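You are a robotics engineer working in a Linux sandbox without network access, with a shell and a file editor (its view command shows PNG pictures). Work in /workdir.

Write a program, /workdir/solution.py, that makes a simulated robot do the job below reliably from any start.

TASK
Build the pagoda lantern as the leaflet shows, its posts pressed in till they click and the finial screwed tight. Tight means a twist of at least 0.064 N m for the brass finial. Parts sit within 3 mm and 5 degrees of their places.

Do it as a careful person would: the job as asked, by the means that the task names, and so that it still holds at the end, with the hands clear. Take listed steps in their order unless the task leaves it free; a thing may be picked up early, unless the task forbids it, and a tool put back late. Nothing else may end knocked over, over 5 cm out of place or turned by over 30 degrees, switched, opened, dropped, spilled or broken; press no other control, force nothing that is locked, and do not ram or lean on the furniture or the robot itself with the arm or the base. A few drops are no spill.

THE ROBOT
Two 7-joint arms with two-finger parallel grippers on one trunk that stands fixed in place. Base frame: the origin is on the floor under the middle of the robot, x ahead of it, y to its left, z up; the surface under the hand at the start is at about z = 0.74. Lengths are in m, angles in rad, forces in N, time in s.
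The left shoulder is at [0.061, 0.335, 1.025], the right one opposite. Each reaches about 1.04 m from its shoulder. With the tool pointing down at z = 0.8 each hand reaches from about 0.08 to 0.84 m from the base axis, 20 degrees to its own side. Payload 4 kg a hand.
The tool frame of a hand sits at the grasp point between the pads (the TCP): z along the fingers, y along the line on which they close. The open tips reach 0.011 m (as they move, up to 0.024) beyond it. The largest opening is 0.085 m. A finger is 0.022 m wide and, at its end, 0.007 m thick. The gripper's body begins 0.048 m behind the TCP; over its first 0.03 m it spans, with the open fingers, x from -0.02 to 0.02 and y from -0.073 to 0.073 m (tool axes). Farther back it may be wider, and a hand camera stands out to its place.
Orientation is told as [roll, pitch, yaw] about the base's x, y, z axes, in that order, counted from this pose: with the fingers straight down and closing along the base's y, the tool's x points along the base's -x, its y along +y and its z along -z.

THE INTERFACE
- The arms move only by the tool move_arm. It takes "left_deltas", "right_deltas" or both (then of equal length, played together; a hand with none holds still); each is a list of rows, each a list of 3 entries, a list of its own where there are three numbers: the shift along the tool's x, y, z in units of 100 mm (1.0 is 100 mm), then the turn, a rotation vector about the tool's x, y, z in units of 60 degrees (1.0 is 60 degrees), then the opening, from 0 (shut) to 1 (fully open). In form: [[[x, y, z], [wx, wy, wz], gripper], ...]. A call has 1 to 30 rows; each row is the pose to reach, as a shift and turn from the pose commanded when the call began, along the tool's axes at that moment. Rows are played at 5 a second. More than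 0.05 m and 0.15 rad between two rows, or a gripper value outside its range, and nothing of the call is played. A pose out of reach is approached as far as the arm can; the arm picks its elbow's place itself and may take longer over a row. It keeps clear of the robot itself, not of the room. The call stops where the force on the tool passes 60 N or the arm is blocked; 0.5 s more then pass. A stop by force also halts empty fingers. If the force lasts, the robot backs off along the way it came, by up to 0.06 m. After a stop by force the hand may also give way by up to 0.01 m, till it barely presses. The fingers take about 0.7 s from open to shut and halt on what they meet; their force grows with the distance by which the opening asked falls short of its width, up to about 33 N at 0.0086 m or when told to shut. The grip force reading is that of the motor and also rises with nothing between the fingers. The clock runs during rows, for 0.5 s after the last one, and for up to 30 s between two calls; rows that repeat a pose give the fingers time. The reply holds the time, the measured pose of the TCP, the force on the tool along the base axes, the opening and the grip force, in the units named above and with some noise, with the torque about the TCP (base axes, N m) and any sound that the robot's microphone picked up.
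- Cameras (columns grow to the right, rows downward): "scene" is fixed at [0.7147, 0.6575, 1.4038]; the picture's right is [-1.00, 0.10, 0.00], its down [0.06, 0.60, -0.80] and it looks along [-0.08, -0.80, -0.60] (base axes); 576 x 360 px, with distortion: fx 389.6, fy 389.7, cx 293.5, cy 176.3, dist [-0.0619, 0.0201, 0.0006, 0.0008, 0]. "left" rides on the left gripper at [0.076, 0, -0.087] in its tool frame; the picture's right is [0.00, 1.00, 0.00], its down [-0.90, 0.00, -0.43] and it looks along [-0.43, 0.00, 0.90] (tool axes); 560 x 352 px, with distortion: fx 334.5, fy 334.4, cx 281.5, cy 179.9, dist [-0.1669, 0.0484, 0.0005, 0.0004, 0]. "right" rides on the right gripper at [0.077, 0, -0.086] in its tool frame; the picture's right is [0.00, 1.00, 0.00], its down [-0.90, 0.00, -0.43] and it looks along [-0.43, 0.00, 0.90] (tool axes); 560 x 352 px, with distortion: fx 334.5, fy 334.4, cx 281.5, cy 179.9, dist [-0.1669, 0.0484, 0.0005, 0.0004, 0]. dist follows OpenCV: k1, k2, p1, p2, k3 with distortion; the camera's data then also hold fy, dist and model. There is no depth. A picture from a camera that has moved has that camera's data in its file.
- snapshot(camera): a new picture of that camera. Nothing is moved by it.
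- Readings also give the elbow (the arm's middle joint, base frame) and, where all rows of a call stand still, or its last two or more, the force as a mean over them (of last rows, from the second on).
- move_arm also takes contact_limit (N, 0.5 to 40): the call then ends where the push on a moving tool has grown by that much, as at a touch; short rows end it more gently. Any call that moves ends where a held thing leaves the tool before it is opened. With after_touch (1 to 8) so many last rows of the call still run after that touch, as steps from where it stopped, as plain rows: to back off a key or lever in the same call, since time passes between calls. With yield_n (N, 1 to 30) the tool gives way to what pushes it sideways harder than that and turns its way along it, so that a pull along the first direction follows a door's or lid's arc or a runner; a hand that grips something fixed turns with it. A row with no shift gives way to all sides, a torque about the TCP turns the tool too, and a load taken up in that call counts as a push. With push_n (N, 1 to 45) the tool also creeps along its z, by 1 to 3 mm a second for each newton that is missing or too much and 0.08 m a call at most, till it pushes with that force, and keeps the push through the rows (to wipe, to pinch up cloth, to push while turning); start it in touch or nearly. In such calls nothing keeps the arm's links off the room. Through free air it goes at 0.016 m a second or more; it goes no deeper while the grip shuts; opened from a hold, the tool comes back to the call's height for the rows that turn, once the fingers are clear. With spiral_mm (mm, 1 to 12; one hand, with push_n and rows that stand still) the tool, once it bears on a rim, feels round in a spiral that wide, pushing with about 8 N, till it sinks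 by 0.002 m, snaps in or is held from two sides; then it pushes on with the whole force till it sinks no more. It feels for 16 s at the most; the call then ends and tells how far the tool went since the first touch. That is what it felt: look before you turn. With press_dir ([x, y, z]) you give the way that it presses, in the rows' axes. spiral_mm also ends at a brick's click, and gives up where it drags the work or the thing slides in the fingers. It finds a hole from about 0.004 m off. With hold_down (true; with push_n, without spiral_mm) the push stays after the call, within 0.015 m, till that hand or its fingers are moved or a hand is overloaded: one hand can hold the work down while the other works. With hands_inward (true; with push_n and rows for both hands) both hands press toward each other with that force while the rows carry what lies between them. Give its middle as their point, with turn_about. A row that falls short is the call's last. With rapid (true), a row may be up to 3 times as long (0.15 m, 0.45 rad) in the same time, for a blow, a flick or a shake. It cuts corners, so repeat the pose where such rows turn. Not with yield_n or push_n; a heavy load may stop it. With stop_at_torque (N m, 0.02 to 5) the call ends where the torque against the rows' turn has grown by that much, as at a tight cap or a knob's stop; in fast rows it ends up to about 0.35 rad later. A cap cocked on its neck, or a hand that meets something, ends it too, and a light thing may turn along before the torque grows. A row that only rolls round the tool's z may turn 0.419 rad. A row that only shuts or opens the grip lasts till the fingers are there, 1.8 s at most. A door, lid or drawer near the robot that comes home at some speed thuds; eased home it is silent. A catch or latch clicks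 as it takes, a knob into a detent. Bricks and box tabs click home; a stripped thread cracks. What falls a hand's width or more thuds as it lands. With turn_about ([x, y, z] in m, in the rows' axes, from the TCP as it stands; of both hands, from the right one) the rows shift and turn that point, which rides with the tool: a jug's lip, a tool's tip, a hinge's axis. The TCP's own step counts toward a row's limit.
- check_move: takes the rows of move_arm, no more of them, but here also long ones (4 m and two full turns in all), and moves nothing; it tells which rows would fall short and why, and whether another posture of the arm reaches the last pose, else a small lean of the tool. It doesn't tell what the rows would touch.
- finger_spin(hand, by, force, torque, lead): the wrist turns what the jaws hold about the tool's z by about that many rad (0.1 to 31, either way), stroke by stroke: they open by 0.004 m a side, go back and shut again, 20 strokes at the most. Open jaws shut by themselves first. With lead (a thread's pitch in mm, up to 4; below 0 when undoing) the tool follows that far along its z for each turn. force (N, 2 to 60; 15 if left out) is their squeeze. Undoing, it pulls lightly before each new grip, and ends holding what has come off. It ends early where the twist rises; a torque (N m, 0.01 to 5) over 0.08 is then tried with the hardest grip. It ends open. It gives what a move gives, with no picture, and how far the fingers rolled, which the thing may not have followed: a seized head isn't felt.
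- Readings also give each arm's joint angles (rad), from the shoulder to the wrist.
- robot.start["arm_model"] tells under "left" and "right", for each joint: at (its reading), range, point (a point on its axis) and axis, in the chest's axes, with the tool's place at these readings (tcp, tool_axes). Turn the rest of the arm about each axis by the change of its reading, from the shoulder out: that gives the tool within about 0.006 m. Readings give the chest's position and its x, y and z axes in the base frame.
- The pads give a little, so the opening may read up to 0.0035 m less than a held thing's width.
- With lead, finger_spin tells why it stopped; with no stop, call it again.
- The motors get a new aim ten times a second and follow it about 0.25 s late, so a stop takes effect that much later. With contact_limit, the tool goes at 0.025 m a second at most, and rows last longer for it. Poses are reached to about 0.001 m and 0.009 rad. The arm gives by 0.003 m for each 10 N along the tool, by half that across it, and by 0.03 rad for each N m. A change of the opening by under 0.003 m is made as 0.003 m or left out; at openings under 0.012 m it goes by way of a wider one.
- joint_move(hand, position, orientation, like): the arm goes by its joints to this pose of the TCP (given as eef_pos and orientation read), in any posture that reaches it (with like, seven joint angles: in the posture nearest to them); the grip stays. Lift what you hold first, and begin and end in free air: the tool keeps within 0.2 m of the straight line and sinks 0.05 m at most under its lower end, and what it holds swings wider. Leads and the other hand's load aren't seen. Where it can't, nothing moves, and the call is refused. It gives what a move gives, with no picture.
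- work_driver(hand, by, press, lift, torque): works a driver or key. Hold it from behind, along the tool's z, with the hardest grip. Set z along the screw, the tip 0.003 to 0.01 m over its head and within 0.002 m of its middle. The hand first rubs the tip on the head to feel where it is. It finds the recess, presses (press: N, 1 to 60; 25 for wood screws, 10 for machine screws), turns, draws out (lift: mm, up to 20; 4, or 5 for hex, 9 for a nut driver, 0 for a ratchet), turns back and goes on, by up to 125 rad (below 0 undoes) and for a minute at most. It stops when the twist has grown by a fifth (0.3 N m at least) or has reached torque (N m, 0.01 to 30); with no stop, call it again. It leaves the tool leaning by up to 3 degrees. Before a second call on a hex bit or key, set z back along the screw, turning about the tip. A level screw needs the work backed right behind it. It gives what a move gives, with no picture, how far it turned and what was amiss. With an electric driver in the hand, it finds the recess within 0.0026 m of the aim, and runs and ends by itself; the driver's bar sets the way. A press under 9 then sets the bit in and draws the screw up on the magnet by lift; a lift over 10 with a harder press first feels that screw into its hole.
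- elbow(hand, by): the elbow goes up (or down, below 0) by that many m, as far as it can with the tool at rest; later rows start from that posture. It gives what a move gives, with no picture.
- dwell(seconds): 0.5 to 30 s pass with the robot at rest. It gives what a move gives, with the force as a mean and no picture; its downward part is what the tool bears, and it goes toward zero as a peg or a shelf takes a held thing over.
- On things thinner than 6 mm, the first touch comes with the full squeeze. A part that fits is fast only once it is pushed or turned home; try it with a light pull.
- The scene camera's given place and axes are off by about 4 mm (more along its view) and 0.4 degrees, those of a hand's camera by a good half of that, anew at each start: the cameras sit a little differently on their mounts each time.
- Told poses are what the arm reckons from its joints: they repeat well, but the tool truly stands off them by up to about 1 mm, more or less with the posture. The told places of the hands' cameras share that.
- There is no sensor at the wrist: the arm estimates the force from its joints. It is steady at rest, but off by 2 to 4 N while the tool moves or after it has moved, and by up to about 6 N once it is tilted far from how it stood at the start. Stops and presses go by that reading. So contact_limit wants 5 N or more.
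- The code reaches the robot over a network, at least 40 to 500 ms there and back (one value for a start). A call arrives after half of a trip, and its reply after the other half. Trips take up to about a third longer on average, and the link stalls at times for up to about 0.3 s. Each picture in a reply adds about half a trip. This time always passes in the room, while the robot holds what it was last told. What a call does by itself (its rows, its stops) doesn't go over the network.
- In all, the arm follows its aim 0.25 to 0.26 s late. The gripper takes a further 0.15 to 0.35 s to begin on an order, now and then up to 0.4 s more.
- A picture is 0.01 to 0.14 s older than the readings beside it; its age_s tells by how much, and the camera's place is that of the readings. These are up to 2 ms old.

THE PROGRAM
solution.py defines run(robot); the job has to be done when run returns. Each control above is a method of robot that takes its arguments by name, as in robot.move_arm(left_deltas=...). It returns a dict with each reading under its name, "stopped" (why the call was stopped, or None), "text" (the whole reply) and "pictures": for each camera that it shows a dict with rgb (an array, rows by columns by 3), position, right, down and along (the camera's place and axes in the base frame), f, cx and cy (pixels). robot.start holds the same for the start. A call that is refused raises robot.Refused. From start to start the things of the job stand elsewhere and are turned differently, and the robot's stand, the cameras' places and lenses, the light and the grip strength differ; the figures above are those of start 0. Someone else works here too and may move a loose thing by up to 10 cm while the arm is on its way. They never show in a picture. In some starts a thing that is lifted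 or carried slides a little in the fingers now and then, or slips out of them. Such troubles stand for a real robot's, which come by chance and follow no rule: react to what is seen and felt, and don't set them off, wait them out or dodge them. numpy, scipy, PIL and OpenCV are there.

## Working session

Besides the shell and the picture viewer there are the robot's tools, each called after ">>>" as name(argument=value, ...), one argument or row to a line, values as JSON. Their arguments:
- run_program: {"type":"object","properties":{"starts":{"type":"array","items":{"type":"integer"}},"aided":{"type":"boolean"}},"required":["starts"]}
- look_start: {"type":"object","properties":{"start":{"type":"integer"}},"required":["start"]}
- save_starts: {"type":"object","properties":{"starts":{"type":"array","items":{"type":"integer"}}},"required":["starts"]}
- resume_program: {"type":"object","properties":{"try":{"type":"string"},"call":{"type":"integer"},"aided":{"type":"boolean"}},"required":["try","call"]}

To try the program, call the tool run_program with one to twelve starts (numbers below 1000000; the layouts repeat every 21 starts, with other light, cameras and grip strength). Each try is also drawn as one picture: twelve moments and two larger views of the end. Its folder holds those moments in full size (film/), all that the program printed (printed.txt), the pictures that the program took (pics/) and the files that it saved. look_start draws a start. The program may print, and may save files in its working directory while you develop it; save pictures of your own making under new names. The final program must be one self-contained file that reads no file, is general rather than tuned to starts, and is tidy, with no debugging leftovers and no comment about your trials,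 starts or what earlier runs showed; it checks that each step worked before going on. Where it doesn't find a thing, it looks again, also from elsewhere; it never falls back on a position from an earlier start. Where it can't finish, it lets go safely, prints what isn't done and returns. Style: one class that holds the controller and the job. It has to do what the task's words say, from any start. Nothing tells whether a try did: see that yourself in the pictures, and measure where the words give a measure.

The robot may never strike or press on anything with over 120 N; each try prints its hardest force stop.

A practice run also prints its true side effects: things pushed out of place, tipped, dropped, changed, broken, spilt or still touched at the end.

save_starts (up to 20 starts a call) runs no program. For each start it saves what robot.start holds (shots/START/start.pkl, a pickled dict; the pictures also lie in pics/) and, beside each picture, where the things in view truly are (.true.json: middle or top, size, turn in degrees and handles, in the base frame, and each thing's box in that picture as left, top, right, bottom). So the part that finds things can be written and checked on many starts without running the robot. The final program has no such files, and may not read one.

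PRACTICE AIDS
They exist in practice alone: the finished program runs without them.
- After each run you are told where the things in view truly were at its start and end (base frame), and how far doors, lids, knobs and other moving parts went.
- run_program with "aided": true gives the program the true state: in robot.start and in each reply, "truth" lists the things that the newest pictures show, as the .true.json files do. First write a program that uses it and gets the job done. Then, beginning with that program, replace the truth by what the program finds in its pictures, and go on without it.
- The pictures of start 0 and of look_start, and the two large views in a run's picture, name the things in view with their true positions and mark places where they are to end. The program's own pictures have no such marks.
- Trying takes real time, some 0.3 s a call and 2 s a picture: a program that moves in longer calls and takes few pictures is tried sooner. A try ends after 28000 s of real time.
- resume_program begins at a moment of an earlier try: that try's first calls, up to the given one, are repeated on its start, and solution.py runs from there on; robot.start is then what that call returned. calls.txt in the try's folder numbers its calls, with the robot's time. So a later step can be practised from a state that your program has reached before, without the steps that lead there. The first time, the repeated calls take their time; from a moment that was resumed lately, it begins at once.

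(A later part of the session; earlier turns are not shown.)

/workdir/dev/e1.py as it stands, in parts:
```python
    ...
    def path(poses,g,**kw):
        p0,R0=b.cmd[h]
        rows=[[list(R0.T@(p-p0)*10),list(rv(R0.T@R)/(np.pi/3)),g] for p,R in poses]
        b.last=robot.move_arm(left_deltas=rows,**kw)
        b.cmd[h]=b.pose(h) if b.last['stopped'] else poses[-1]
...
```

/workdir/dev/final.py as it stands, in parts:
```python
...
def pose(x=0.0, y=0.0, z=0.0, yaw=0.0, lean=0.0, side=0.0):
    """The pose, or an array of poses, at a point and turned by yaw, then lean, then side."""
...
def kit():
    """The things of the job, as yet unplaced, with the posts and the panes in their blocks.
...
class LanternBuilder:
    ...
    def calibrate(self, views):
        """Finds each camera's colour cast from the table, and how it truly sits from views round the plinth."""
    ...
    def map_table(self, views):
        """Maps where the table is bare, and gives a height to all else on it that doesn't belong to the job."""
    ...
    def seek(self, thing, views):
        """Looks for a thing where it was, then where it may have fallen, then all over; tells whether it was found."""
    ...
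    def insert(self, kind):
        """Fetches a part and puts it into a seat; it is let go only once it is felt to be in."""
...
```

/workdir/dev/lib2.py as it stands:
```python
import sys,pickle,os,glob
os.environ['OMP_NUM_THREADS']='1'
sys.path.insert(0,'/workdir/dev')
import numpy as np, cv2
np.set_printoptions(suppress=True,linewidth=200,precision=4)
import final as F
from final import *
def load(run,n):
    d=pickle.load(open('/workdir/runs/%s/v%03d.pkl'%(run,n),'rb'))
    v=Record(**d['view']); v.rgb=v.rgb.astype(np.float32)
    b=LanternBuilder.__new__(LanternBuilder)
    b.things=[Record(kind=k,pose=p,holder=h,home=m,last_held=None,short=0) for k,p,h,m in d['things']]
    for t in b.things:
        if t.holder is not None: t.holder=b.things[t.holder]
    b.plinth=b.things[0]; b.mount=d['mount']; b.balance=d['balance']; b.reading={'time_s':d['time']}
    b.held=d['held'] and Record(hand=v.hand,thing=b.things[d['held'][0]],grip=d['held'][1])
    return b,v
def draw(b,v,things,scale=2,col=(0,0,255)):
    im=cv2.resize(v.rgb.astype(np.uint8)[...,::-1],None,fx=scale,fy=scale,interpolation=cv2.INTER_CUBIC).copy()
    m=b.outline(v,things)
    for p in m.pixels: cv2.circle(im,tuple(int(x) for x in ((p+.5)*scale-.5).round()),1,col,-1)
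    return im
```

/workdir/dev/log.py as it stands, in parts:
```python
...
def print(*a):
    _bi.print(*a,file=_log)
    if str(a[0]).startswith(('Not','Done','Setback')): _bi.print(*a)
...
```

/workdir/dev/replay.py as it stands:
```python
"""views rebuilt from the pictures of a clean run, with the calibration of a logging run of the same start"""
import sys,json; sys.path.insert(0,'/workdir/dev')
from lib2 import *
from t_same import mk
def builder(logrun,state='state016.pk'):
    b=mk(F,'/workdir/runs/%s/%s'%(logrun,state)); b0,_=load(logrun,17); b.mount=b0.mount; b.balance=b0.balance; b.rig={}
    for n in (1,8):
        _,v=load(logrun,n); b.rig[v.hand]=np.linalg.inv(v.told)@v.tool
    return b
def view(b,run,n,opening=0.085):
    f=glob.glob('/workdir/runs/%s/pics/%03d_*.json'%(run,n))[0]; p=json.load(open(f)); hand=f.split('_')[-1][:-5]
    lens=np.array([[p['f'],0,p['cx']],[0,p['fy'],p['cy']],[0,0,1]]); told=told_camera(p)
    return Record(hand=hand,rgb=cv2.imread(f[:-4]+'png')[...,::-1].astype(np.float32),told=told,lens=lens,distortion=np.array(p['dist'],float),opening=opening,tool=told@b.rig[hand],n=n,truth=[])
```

View /workdir/view/a.png

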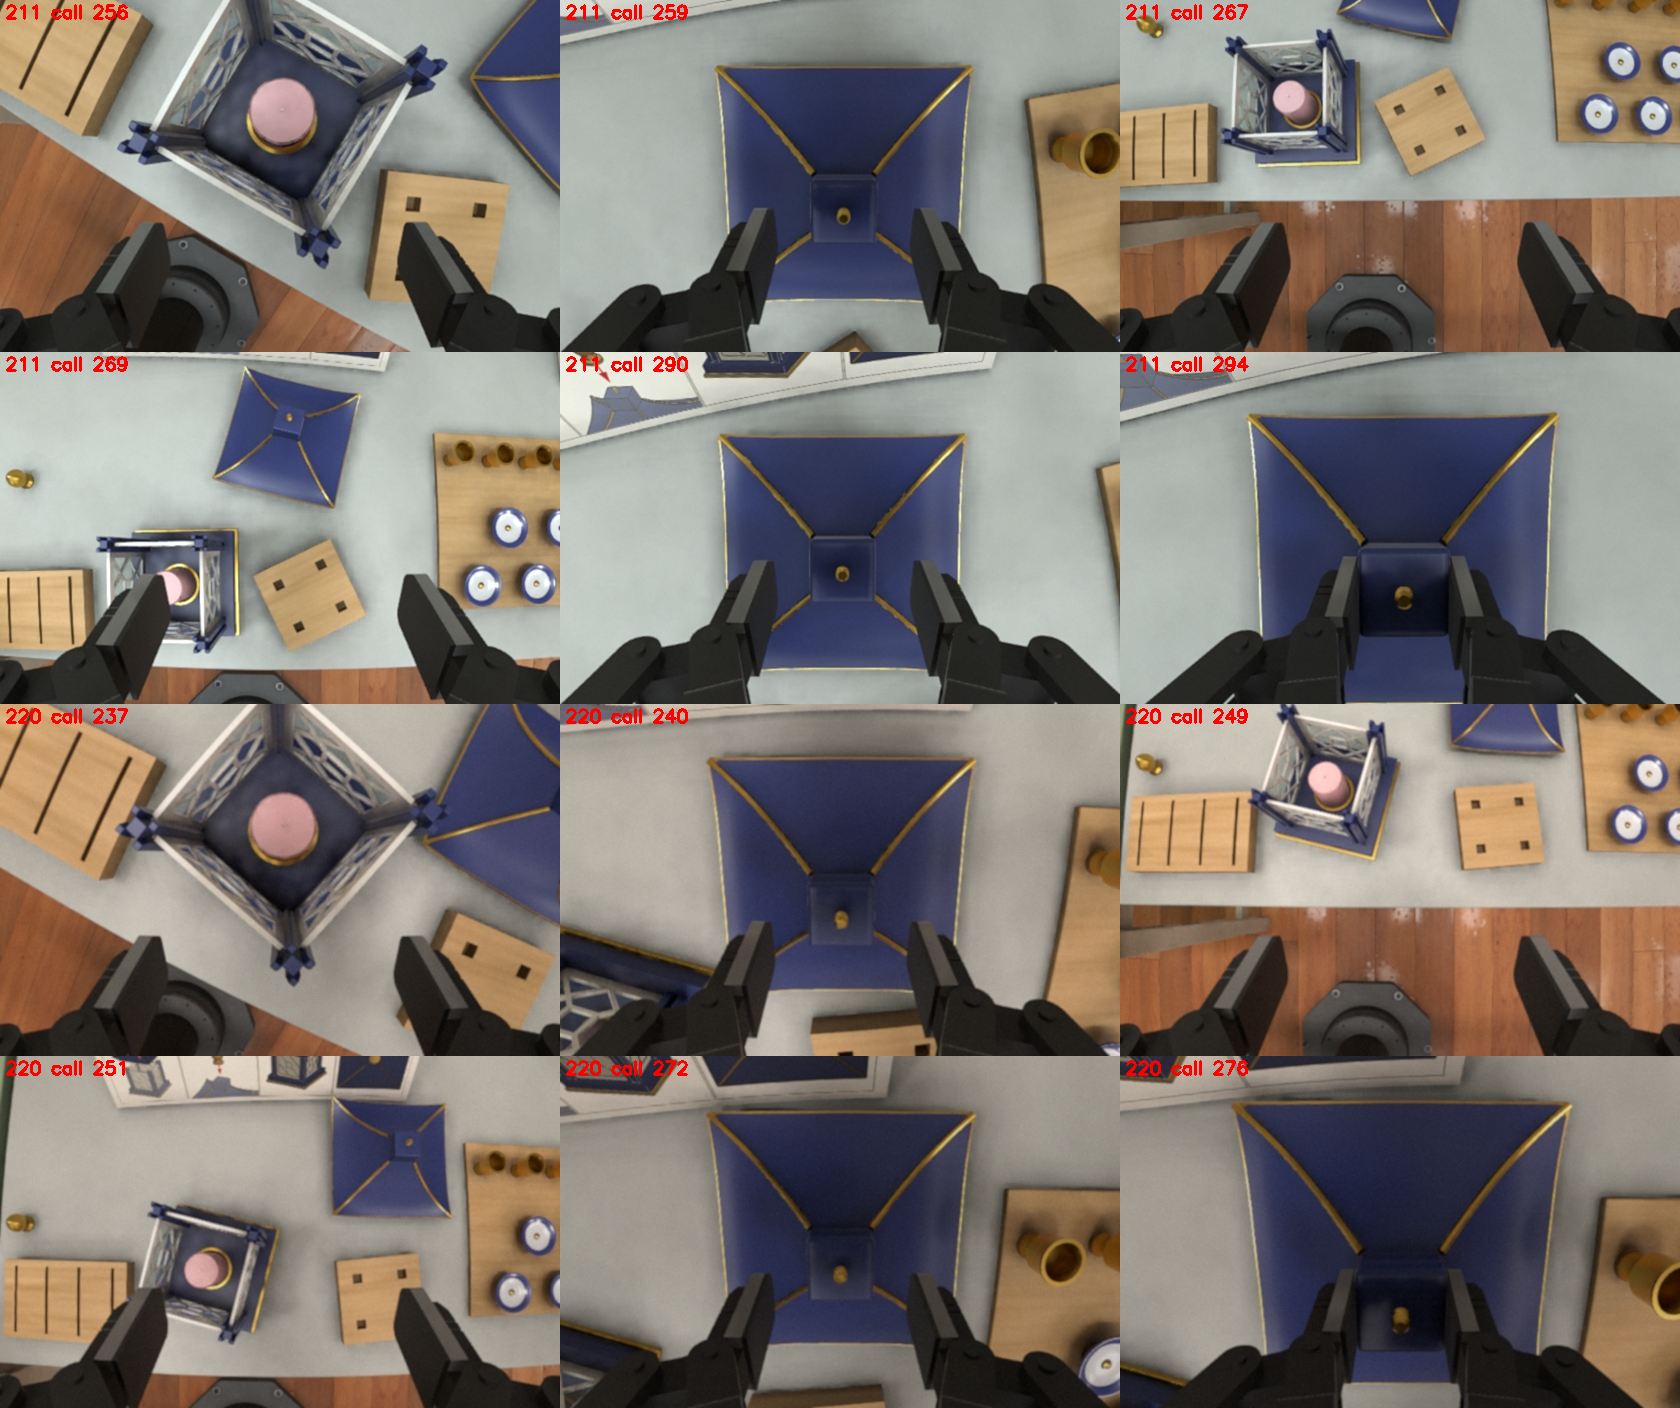

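```bash
cd /workdir; cat >> dev/replay.py <<'E'

def snaps(run):
    calls=[int(l.split()[0]) for l in open('/workdir/runs/%s/calls.txt'%run) if 'snapshot' in l]
    ns=[n for n in sorted(int(os.path.basename(f)[:3]) for f in glob.glob('/workdir/runs/%s/pics/*.png'%run)) if n]
    return dict(zip(calls,ns))
def from_pics(run):
    """a builder calibrated, and with all things found, from the first 16 pictures of a clean run"""
    cache='/tmp/fp_%s.pkl'%run
    if os.path.exists(cache): return pickle.load(open(cache,'rb'))
    b=builder('060_start190'); b.things=kit(); b.plinth=b.things[0]; b.mount={}; b.balance={}; b.bare=None
    ns=list(snaps(run).values()); V=[view(b,run,n) for n in ns[:16]]
    b.views_round=lambda h,t:[v for v in V[8:] if v.hand==h]
    b.calibrate(V[:8]); print([b.seek(t,V[:8]) for t in b.things]); b.map_table(V[:8]); del b.views_round
    pickle.dump(b,open(cache,'wb')); return b
E
cat > /tmp/t10.py <<'E'
import sys; sys.path.insert(0,'/workdir/dev')
from replay import *
run='061_start210'; b=from_pics(run); S=snaps(run)
V=[view(b,run,S[c]) for c in (219,221,223,225,229,231,233,235)]
for t in b.things[:6]: print(t.kind,b.seek(t,V),t.pose[:3,3])
ims=[draw(b,v,b.things[13:14],1) for v in V[:4]]+[cv2.imread(glob.glob('/workdir/runs/%s/pics/%03d_*.png'%(run,S[c]))[0]) for c in (211,215)]
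cv2.imwrite('/workdir/view/a.png',np.vstack([np.hstack(ims[i:i+2]) for i in (0,2,4)]))
print([t.pose[:3,3] for t in b.things[10:]])
E
python3 /tmp/t10.py
```

```text
[True, True, True, True, True, True, True, True, True, True, True, True, True, True]
plinth False [ 0.6635 -0.0113  0.74  ]
roof True [ 0.8194 -0.2163  0.74  ]
post block False [ 0.6606 -0.2982  0.74  ]
pane block False [0.6237 0.1733 0.74  ]
votive False [0.8328 0.0401 0.74  ]
finial True [ 0.6021 -0.1946  0.74  ]
[array([0.6239, 0.0983, 0.746 ]), array([0.6238, 0.1483, 0.746 ]), array([0.6237, 0.1983, 0.746 ]), array([0.6235, 0.2483, 0.746 ])]
```

View /workdir/view/a.png

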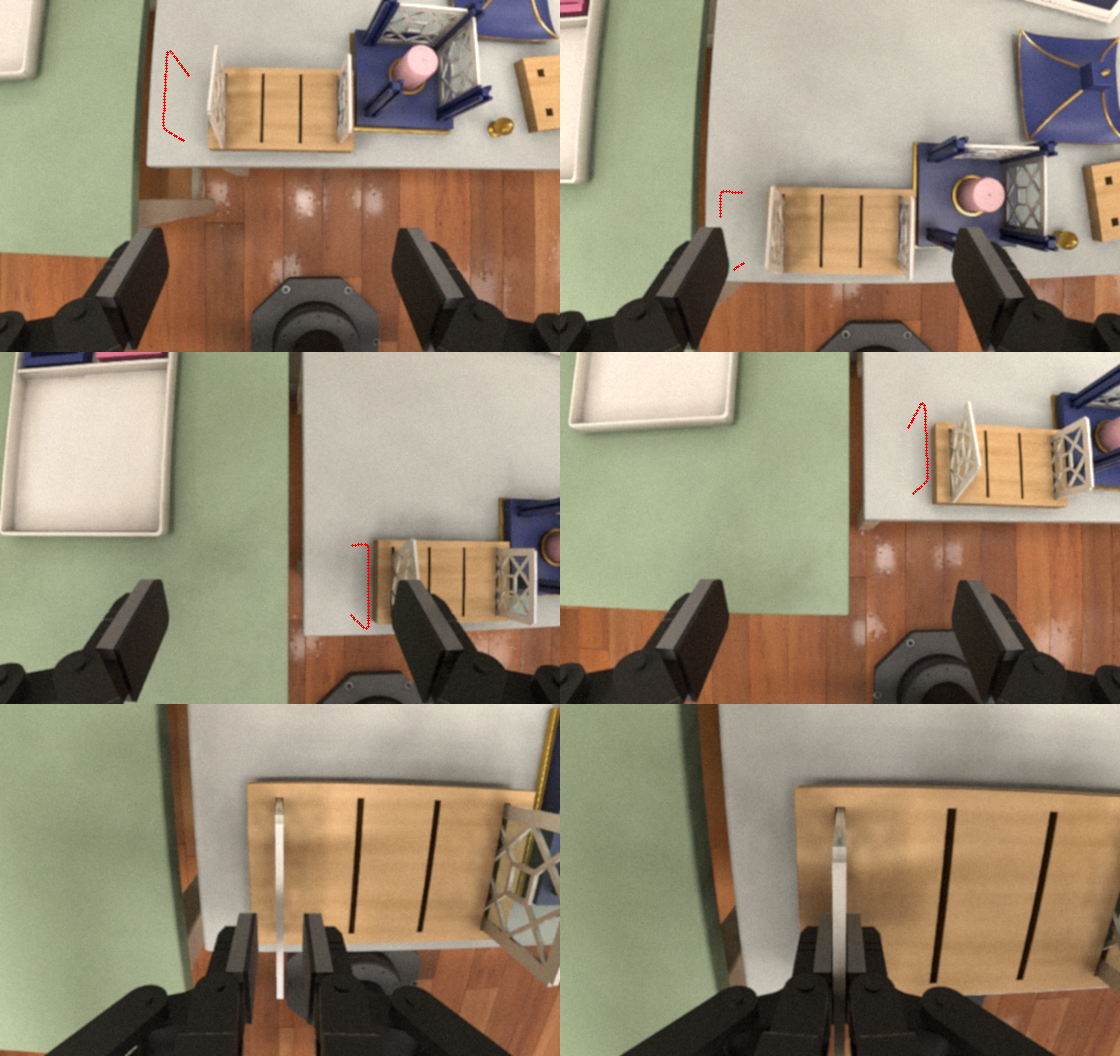

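```bash
cd /workdir && cmp solution.py dev/solution_061.py && echo same && python3 dev/lint.py; wc -l solution.py; ls; ls src dev
```

```text
same
unused run 1518
unused __init__ 363
unused local free_seats {'self'}
unused local matches {'score'}
no docstring: ['wrap', 'unit', 'raised', 'distance', 'yaw_of', 'upright', 'middle', 'run', 'thing', '__init__', 'measured', 'bearing', 'nearest_hand', 'move', 'rest_pose', 'rest', 'camera', 'group', 'put', 'views_round', 'shortfall', 'look_over', 'undone', 'level', 'seen', 'scores', 'grip', 'least_lean', 'turn', 'errors']
1519 solution.py
__pycache__
dev
pics
runs
sheet.py
shots
solution.py
src
start0
view
dev:
a2_param.py
base.py
cam.py
col.pkl
collect.py
collect2.py
crop.py
drops.py
e1.py
endm.py
exp_snag.py
exp_wall.py
final.py
final_038.py
final_060.py
fit1.py
geo_finial.json
geo_pane.json
geo_pane_block.json
geo_plinth.json
geo_post.json
geo_post_block.json
geo_roof.json
geo_votive.json
idx.py
lib.py
lib2.py
lint.py
log.py
miss_pane.py
mk.sh
mkresume.py
mkresume2.py
mont.py
ortho.py
posts.sh
replay.py
resume_tail.py
slip.py
slip2.py
solution_038.py
solution_044.py
solution_051.py
solution_061.py
src_023
src_026
src_027
src_031
src_035
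src_037
src_042
src_043
src_050
src_052
src_060
src_061
src_old
t_askew.py
t_askew2.py
t_askew3.py
t_cal.py
t_col.py
t_col2.py
t_dbg.py
t_expo.py
t_expo2.py
t_find.py
t_find2.py
t_gauge.py
t_geo.py
t_hang.py
t_inhand.py
t_job.py
t_loc.py
t_loc2.py
t_mc.py
t_miss.py
t_ov.py
t_paneaim.py
t_plan.py
t_reach.py
t_reach2.py
t_regrip.py
t_same.py
t_search.py
t_seated.py
t_show.py
t_slides.py
t_stand.py
t_swing.py
t_tipdown.py
t_vot.py
t_votfit.py
t_votive.py
t_wall.py
t_wall2.py
truthworld.py
vmont.py
watch.py

src:
a2_shapes.py
a_head.py
b_arm.py
c_plan.py
d1_fit.py
d2_find.py
d3_fallen.py
e_job.py
```

```bash
cd /workdir && sed -n 1,420p solution.py
```

```text
"""Builds the pagoda lantern: four posts, the votive, four panes, the roof and the finial.

Poses are 4 x 4 matrices in the base frame. A thing's own frame lies in the middle of its
foot, with z up its axis. Lengths are in m, angles in rad, forces in N.
"""
import re
from copy import copy, deepcopy
from functools import partial
from types import SimpleNamespace as Record

import cv2
import numpy as np
from scipy.ndimage import (binary_dilation, binary_opening, distance_transform_edt, gaussian_filter1d, label,
                           maximum_filter)
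from scipy.spatial import ConvexHull
from scipy.spatial.transform import Rotation

HANDS = ("left", "right")
UP = np.array([0.0, 0.0, 1.0])
TABLE = 0.74

# The arm and the gripper.
UPPER_ARM, FOREARM, WRIST, REACH = 0.4208, 0.3143, 0.3095, 0.731
FULL_OPENING, PAD = 0.085, 0.011
GIVE = 0.0008  # how far the arm's aim lies beyond the tool for each N of a push
FLIP = np.diag([1.0, -1.0, -1.0, 1.0])

# The map of the table: its corner, the size of a cell, the number of cells, and every other cell's place.
MAP_CORNER, CELL, MAP_SIZE = np.array([0.3, -0.7]), 0.002, (400, 700)
MAP_POINTS = np.dstack([MAP_CORNER + CELL * np.dstack(np.indices(MAP_SIZE)), np.zeros(MAP_SIZE)])[::2, ::2]

# The room that each thing takes, and that the fingers need round a part, as boxes (half length and width, bottom, top).
BOXES = {
    "plinth": [(0.072, 0.072, 0.0, 0.024), (0.026, 0.026, 0.024, 0.033)],
    "post": [(0.008, 0.008, 0.0, 0.117)],
    "votive": [(0.02, 0.02, 0.0, 0.06)],
    "pane": [(0.0455, 0.0015, 0.0, 0.094)],
    "roof": [(0.081, 0.081, 0.0, 0.03), (0.048, 0.048, 0.03, 0.046), (0.028, 0.028, 0.046, 0.06),
             (0.016, 0.016, 0.06, 0.08), (0.003, 0.003, 0.08, 0.089)],
    "finial": [(0.0135, 0.0135, 0.0, 0.04)],
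    "post block": [(0.055, 0.055, 0.0, 0.022)],
    "pane block": [(0.055, 0.095, 0.0, 0.026)],
    "fingers": [(0.05, 0.05, 0.0, 0.03)],
}

# How each part is held: its width and the jaws' gap around it, the height of the grip on it, the fingertips'
# least height over its foot, the number of ways round, how far the fingertips reach past the grip, the greatest
# lean, the lift that frees it, the room for it to slide down in the fingers, and the price of holding it so.
hold = partial(Record, depth=PAD, lean=1.05, lift=0.06, slide=0.01, price=0.0, by_ends=False)
GRIPS = {
    "plinth": hold(width=0.05, gap=0.07, height=0.03, floor=0.0255, ways=12, lean=0.31),
    "post": hold(width=0.016, gap=0.032, height=0.099, floor=0.004, ways=4),
    "votive": hold(width=0.04, gap=0.054, height=0.05, floor=0.003, ways=24),
    "pane": hold(width=0.003, gap=0.018, height=0.077, floor=0.003, ways=2, lean=0.85, lift=0.132),
    "roof": hold(width=0.032, gap=0.052, height=0.07, floor=0.0605, ways=4, lean=0.75),
    "finial": hold(width=0.027, gap=0.044, height=0.022, floor=0.0025, ways=36, depth=0.016),
}

# A pane is held deeper, and so more safely, where there is room. A lying part whose sides leave no room is held
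# by its ends, with the jaws turned off its axis by one of the skews.
OTHER_GRIPS = {
    "pane": hold(width=0.003, gap=0.018, height=0.06, floor=0.003, ways=2, lean=0.85, lift=0.149, slide=0.027,
                 price=-3.0),
    "votive": hold(width=0.06, gap=0.074, height=0.03, floor=0.003, ways=60, price=100.0, by_ends=True, skews=[0.0]),
    "finial": hold(width=0.04, gap=0.054, height=0.02, floor=0.0025, ways=60, price=100.0, by_ends=True,
                   skews=[-0.3, 0.0, 0.3]),
}

# The parts in the leaflet's order: how far above its seat each enters, from what height up it counts as snagged,
# the push with which it then feels for the way in, and how far short of its seat it may be let go.
PARTS = {
    "post": Record(entry=0.011, snag=0.004, push=12, short=0.004),
    "votive": Record(entry=0.009, snag=0.004, push=8, short=0.004),
    "pane": Record(entry=0.105, snag=0.09, push=6, short=0.05),
    "roof": Record(entry=0.01, snag=0.007, push=8, short=0.007),
    "finial": Record(entry=0.003, snag=0.002, push=8, short=0.006),
}
STUD_HEIGHT, THREAD_LENGTH, THREAD_PITCH = 0.086, 0.006, 0.001
TIGHT = 0.13  # N m: twice the twist that is asked for
PANE_PLAY = 0.013  # an opening of the jaws in which a standing pane is free but can't topple
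SPARE_REACH = 0.007  # reach that a rehearsal leaves unused
SCATTER = 0.17  # how far from the hand a part that slips out may come to rest
STOPOVER = 3.0  # the cost of putting a part down on its way
PATIENCE = 7  # the number of setbacks over one part after which the job is given up

# How freely a fit may shift and turn a thing on the table, in a holder, in the hand or fallen, and a camera.
ON_TABLE = np.array([0.003, 0.003, 0.0, 0.0, 0.0, 0.1])
IN_PLACE = np.array([0.001, 0.001, 0.0, 0.0, 0.0, 0.02])
FLAT_ON_PADS = np.array([0.001, 0.001, 0.0, 0.0, 0.0, 0.0])
SLIDING = np.array([0.001, 0.001, 0.005, 0.0, 0.0, 0.02])
ANYHOW = np.array([0.005, 0.005, 0.005, 0.05, 0.05, 0.05])
ON_MOUNT = np.array([0.002, 0.002, 0.003, 0.004, 0.004, 0.004])


class Setback(Exception):
    """Something went otherwise than planned, so the table has to be looked over anew."""


def pose(x=0.0, y=0.0, z=0.0, yaw=0.0, lean=0.0, side=0.0):
    """The pose, or an array of poses, at a point and turned by yaw, then lean, then side."""
    x, y, z, yaw, lean, side = np.broadcast_arrays(x, y, z, yaw, lean, side)
    turns = Rotation.from_euler("ZYX", np.stack([yaw, -lean, side], -1).reshape(-1, 3))
    result = np.tile(np.eye(4), x.shape + (1, 1))
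    result[..., :3, :3] = turns.as_matrix().reshape(x.shape + (3, 3))
    result[..., :3, 3] = np.stack([x, y, z], -1)
    return result


def tool(*numbers, **named):
    """A pose of the tool: fingers down, the camera on the side of yaw, the fingers leaning there."""
    return pose(*numbers, **named) @ FLIP


def tool_numbers(tools, near=0.0):
    """The inverse of tool(), with the yaw that lies nearest to the given one."""
    yaw = near + wrap(np.arctan2(tools[..., 1, 0], tools[..., 0, 0]) - near)
    lean = np.arcsin(np.clip(tools[..., 2, 0], -1, 1))
    side = np.arctan2(-tools[..., 2, 1], -tools[..., 2, 2])
    return np.concatenate([tools[..., :3, 3], np.stack([yaw, lean, side], -1)], -1)


def wrap(angle):
    return (angle + np.pi) % (2 * np.pi) - np.pi


def unit(vectors):
    return vectors / (np.linalg.norm(vectors, axis=-1, keepdims=True) + 1e-12)


def raised(poses, by):
    return pose(z=by) @ poses


def placed(poses, points):
    """Points given in the frame of a pose, or of each pose, in the base frame."""
    return points @ np.swapaxes(poses[..., :3, :3], -1, -2) + poses[..., None, :3, 3]


def distance(first, second):
    return np.linalg.norm(first[..., :3, 3] - second[..., :3, 3], axis=-1)


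def yaw_of(frame):
    return np.arctan2(frame[1, 0], frame[0, 0])


def upright(frame):
    return frame[2, 2] > 0.9


def look_up(table_map, points):
    """The values of a map of the table under points."""
    cells = np.clip(np.round((points[..., :2] - MAP_CORNER) / CELL).astype(int), 0, np.array(MAP_SIZE) - 1)
    return table_map[cells[..., 0], cells[..., 1]]


def box_points(box, count=2):
    """A grid of points that fills a box, with so many along each edge."""
    length, width, bottom, top = box
    steps = np.linspace(-1, 1, count)
    return np.array([(length * a, width * b, (bottom + top + (top - bottom) * c) / 2)
                     for a in steps for b in steps for c in steps])


def middle(thing):
    return placed(thing.pose, box_points(BOXES[thing.kind][0])).mean(0)


def fingertip(opening):
    """How far the fingertips reach beyond the TCP."""
    return np.sqrt(0.0575 ** 2 - (opening / 2 - 0.0057) ** 2) - 0.033


def hand_points(opening):
    """Points on the fingers, and on the rest of the hand, in the tool frame."""
    half, tip = opening / 2, fingertip(opening)
    outline = [(0, 0, 11), (7, 0, 11), (0, 8, 11), (8, 8, 11), (0, 16, 11), (10, 16, 11),
               (0, 26, 11), (12, 26, 11), (0, 37, 11), (8, 40, 19), (15, 42, 19), (24, 44, 13),
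               (32, 51, 13), (36, 60, 10), (6, 52, 19), (18, 54, 19)]
    fingers = [(a * width / 1e3, b * (half + out / 1e3), tip - back / 1e3)
               for out, back, width in outline for a in (-1, 0, 1) for b in (-1, 1)]
    body = [(x, y, -0.048) for x in (-0.02, 0, 0.02) for y in np.linspace(-1, 1, 9) * (half + 0.04)]
    body += [(x, y, z) for x in (-0.02, 0.02) for y in np.linspace(-0.066, 0.066, 9) for z in (-0.062, -0.08)]
    body += [(x, y, -0.087 + 0.47 * (x - 0.076)) for x in np.linspace(0.04, 0.1, 5) for y in (-0.021, 0, 0.021)]
    body += [(x, y, z) for x, z in ((0.108, -0.1), (-0.045, -0.1), (-0.068, -0.1), (-0.068, -0.12),
                                    (-0.068, -0.14)) for y in (-0.024, -0.008, 0.008, 0.024)]
    body += [(0.09, y, z) for y in np.linspace(-0.045, 0.045, 5) for z in (-0.15, -0.19)]
    body += [(0.046 * np.cos(a), 0.046 * np.sin(a), z) for a in np.arange(10) * np.pi / 5
             for z in np.linspace(-0.095, -0.35, 11)]
    return np.array(fingers), np.array(body)


def stances(kind):
    """The ways in which a thing can stand or lie on the table."""
    lying = {"post": (0.0079, np.pi / 2, 0.06), "votive": (0.02, np.pi / 2, 0.03), "finial": (0.0135, 1.47, 0.022)}
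    if kind not in lying:
        return [pose(z=TABLE)]
    height, tilt, centre = lying[kind]
    return [pose(z=TABLE), pose(z=TABLE + height, lean=tilt) @ pose(z=-centre)]


def kit():
    """The things of the job, as yet unplaced, with the posts and the panes in their blocks.

    Each has its holder, whether it is home in the lantern, how far short of home it was left, and where
    it was last held.
    """
    def thing(kind, x=0.0, y=0.0, z=0.0, holder=None):
        return Record(kind=kind, pose=pose(x, y, TABLE + z), holder=holder, home=False, short=0.0, last_held=None)

    posts, panes = thing("post block"), thing("pane block")
    return [thing("plinth"), thing("roof"), posts, panes, thing("votive"), thing("finial"),
            *(thing("post", x, y, 0.01, posts) for x in (-0.03, 0.03) for y in (-0.03, 0.03)),
            *(thing("pane", 0.0, y, 0.006, panes) for y in (-0.075, -0.025, 0.025, 0.075))]


def seats(kind):
    """Where parts of a kind belong, in the plinth's frame: a list of places, each in every way round."""
    quarters = np.arange(4) * np.pi / 2
    if kind == "post":
        return [pose(yaw=turn) @ pose(0.05, 0.05, 0.013, quarters) for turn in quarters]
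    if kind == "pane":
        return [pose(yaw=turn) @ pose(0.0, 0.05, 0.024, quarters[::2]) for turn in quarters]
    if kind == "roof":
        return [pose(z=0.119, yaw=quarters)]
    height = 0.024 if kind == "votive" else 0.119 + STUD_HEIGHT
    return [pose(z=height, yaw=np.arange(12) * np.pi / 6)]


def solid(colour, points, sharp=True):
    """A convex piece of a thing; its outline is fitted to pictures if it is sharp."""
    hull = ConvexHull(points)
    return Record(colour=colour, points=np.array(points)[hull.vertices], sharp=sharp,
                  planes=np.unique(hull.equations.round(7), axis=0))


def slab(length, width, bottom, top, x=0.0, y=0.0):
    """The corners of a box that is given in mm."""
    return (box_points((length, width, bottom, top)) + (x, y, 0)) / 1e3


def lathed(*profile, sides=32):
    """Points on a turned shape whose radii and heights are given in mm."""
    angles = np.arange(sides) * 2 * np.pi / sides
    return np.array([(radius * np.cos(a), radius * np.sin(a), z) for radius, z in profile for a in angles]) / 1e3


def rods(radius, *path):
    """Straight pieces of a round rod along a level or sloping path that is given in mm."""
    pieces = []
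    for start, end in zip(np.array(path[:-1]), np.array(path[1:])):
        x, y, z = end - start
        frame = pose(*start / 1e3, np.arctan2(y, x), np.arctan2(z, np.hypot(x, y)) - np.pi / 2)
        pieces.append(placed(frame, lathed((radius, 0), (radius, np.linalg.norm(end - start)), sides=12)))
    return pieces


def fourfold(colour, *pieces):
    """Solids that repeat at every quarter turn."""
    return [solid(colour, placed(pose(yaw=turn * np.pi / 2), points)) for points in pieces for turn in range(4)]


# What each thing looks like.
SHAPES = {
    "plinth": [solid("brass", slab(72, 72, 0, 6)), solid("blue", slab(68, 68, 6, 24)),
               solid("brass", lathed((26, 24), (26, 33))), solid("blue", lathed((21, 32), (21, 33.02)), False),
               *fourfold("hole", slab(5.9, 5.9, 23, 24.02, 50, 50))],
    "post": [solid("blue", slab(4, 4, 11, 117)), solid("blue", slab(5, 5, 0, 11)),
             *fourfold("blue", np.vstack([slab(2.8, 2.8, 12, 111, 5.05, 5.05), slab(1.8, 1.8, 117, 117, 6.05, 6.05)]))],
    "votive": [solid("pink", lathed((20, 0), (20, 57.8), (18.3, 59.5)))],
    "pane": [solid("white", np.vstack([slab(45.5, 1.6, 3.5, 90.5), slab(42, 1.6, 0, 94)]))],
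    "roof": [solid("blue", np.vstack([slab(80, 80, 6, 14), slab(48, 48, 24, 24)]), False),
             solid("blue", np.vstack([slab(48, 48, 24, 24), slab(16, 16, 54, 54)]), False),
             solid("blue", slab(16, 16, 54, 80), False), solid("brass", lathed((2.9, 80), (2.9, 88), sides=12)),
             *fourfold("brass", *rods(1.5, (17, 17, 57.5), (32, 32, 41), (48, 48, 29), (64, 64, 24), (78, 78, 27)))],
    "finial": [solid("brass", lathed((11.9, 0), (11.9, 3), (8, 5.6), sides=20)),
               solid("brass", lathed((8, 3), (8, 14), sides=20)),
               solid("brass", lathed((8.3, 11), (10.5, 14), (12.5, 18), (13.3, 22), (12.7, 26), (10.2, 31), (5.8, 36),
                                     (0.9, 40), sides=24))],
    "post block": [solid("wood", slab(54.9, 54.9, 0, 22)), *fourfold("hole", slab(6, 6, 21, 22.02, 30, 30))],
    "pane block": [solid("wood", slab(54.9, 94.9, 0, 26)),
                   *[solid("hole", slab(46.5, 1.8, 25, 26.02, 0, y)) for y in (-75, -25, 25, 75)]],
}


def hand_shape(opening):
    """The fingers as the hand's own camera sees them, in the tool frame."""
    half, tip = opening * 500, fingertip(opening) * 1e3
    pieces = ([(-0.5, -0.5, 11.5), (8, -0.5, 11.5), (-0.5, 38, 11.5), (14, 38, 11.5), (13, 22, 11.5)],
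              [(5, 36, 20), (5, 58, 20), (20, 58, 20), (20, 36, 20)],
              [(14, 36, 14), (14, 60, 14), (30, 40, 14), (62 - half / 2, 66, 14), (62 - half / 2, 85, 14)])
    return [solid("hand", np.array([(a * width, side * (half + out), tip - back) for out, back, width in piece
                                    for a in (-1, 1)]) / 1e3) for piece in pieces for side in (-1, 1)]


def cast(origin, rays, bodies):
    """What each ray meets first among bodies (pose, solids): the body's number, its colour and the distance."""
    owner, colour = np.full(len(rays), -1), np.full(len(rays), "", "U5")
    depth = np.full(len(rays), np.inf)
    for number, (frame, solids) in enumerate(bodies):
        start, along = (origin - frame[:3, 3]) @ frame[:3, :3], rays @ frame[:3, :3]
        for piece in solids:
            rate = along @ piece.planes[:, :3].T + 1e-12
            reach = -(start @ piece.planes[:, :3].T + piece.planes[:, 3]) / rate
            enter, leave = np.where(rate < 0, reach, 0).max(1), np.where(rate < 0, np.inf, reach).min(1)
            hit = enter < np.minimum(leave, depth)
            owner[hit], colour[hit], depth[hit] = number, piece.colour, enter[hit]
    return owner, colour, depth


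def told_camera(picture):
    """The pose of a picture's camera as the robot tells it."""
    frame, axes = pose(*picture["position"]), [picture[axis] for axis in ("right", "down", "along")]
    frame[:3, :3] = Rotation.from_matrix(np.transpose(axes)).as_matrix()
    return frame


def project(view, camera, points):
    """The pixels at which a camera sees points."""
    local = (points - camera[:3, 3]) @ camera[:3, :3]
    x, y = np.moveaxis(np.clip(local[..., :2] / np.maximum(local[..., 2:], 1e-3), -1.5, 1.5), -1, 0)
    k1, k2, p1, p2, k3 = view.distortion
    r = x * x + y * y
    scale = 1 + r * (k1 + r * (k2 + r * k3))
    bent = x * scale + 2 * p1 * x * y + p2 * (r + 2 * x * x), y * scale + p1 * (r + 2 * y * y) + 2 * p2 * x * y
    return np.stack(bent, -1) * view.lens.diagonal()[:2] + view.lens[:2, 2]


def rays_through(view, camera, pixels):
    """The directions in which a camera sees pixels."""
    flat = cv2.undistortPointsIter(pixels.reshape(-1, 1, 2).astype(float), view.lens, view.distortion, None, None,
                                   (cv2.TERM_CRITERIA_COUNT, 12, 0)).reshape(-1, 2)
    return unit(np.column_stack([flat, np.ones(len(flat))])) @ camera[:3, :3].T


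def nudge(numbers):
    """The pose of a small shift and a small rotation vector."""
    result = pose(*numbers[:3])
    result[:3, :3] = Rotation.from_rotvec(numbers[3:]).as_matrix()
    return result


# For each material, the least and the greatest logarithm of red over green, and of blue over green.
COLOURS = {"blue": (-0.35, 0.17, 0.08, 1.5), "brass": (0.06, 0.5, -2.0, -0.38), "wood": (0.13, 0.3, -0.42, -0.15),
           "pink": (0.09, 0.45, -0.06, 0.15), "table": (-0.06, 0.06, -0.07, 0.07)}


def likeness(colours, name):
    """How far colours are that of a material, from 0 to 1; holes and white count against the rest of their row."""
    if name in ("hole", "white"):
        level = np.log(colours[..., 2 if name == "white" else 1] + 8)
        return np.clip(2 * (level - level.mean(-1, keepdims=True)) * (1 if name == "white" else -1) + 0.5, -1, 2)
    red, green, blue = np.moveaxis(np.log(colours + 8), -1, 0)
    least_red, most_red, least_blue, most_blue = COLOURS[name]
    inside = np.min([red - green - least_red, most_red - red + green,
                     blue - green - least_blue, most_blue - blue + green], 0)
    return np.clip(0.5 + inside / 0.06, 0, 1)


class LanternBuilder:
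    """The controller of both arms, and the job."""

    def __init__(self, robot):
        self.robot = robot
        self.reading = robot.start
        chest, axes = np.array(robot.start["chest position"]), np.array(robot.start["chest axes"])
        self.shoulder = {hand: chest + robot.start["arm_model"][hand]["point"][1] @ axes for hand in HANDS}
        self.aim = {hand: self.measured(hand) for hand in HANDS}
        self.opening = {hand: FULL_OPENING for hand in HANDS}
        self.rig, self.mount, self.balance = {}, {}, {}
        self.reach = REACH
        self.held = None
        self.clicked = False
        self.things = kit()
        self.plinth = self.things[0]
        self.clutter = np.full(MAP_SIZE, TABLE + 0.13, np.float32)
        self.bare = None

    # ---------------------------------------------------------------- moving the arms

    def call(self, control, **arguments):
        """Uses a control of the robot, keeps its readings and tells whether it was stopped."""
        self.reading = {**self.reading, **getattr(self.robot, control)(**arguments)}
        self.clicked |= bool(re.search("heard:.*(snap|click)", self.reading["text"]))
        return bool(self.reading["stopped"])

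    def measured(self, hand):
        roll, pitch, yaw = self.reading[hand + "_orientation"]
        return pose(*self.reading[hand + "_eef_pos"], yaw, -pitch, roll) @ tool(yaw=np.pi)

    def bearing(self, hand, frame):
        x, y = frame[:2, 3] - self.shoulder[hand][:2]
        return np.arctan2(y, x)

    def nearest_hand(self, thing):
        return min(HANDS, key=lambda hand: np.linalg.norm(thing.pose[:3, 3] - self.shoulder[hand]))

    def line(self, hand, start, end, step=0.04, turn_step=0.135):
        """Poses from start to end, turning the way round that keeps the wrist off its stop."""
        first, last = (tool_numbers(frame, self.bearing(hand, frame)) for frame in (start, end))
        change = last - first
        turn = np.hypot(change[3], np.linalg.norm(change[4:])) + 0.5 * min(abs(change[3]), abs(change[5]))
        count = int(max(np.linalg.norm(change[:3]) / step, turn / turn_step)) + 1
        return tool(*(first + change * np.linspace(0, 1, count + 1)[1:, None]).T)

    def play(self, hand, poses, **options):
        """Moves through the poses and tells whether it was stopped on the way."""
        for first in range(0, len(poses), 20):
            part = np.array(poses[first:first + 20])
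            rows = [[(10 * step[:3, 3]).tolist(),
                     (Rotation.from_matrix(step[:3, :3]).as_rotvec() * 3 / np.pi).tolist(),
                     self.opening[hand] / FULL_OPENING] for step in np.linalg.inv(self.aim[hand]) @ part]
            stopped = self.call("move_arm", **{hand + "_deltas": rows}, **options)
            stopped = stopped or "out of reach" in self.reading["text"]
            self.aim[hand] = self.measured(hand) if stopped or "push_n" in options else part[-1]
            self.check_hold()
            if stopped:
                return True
        return False
```

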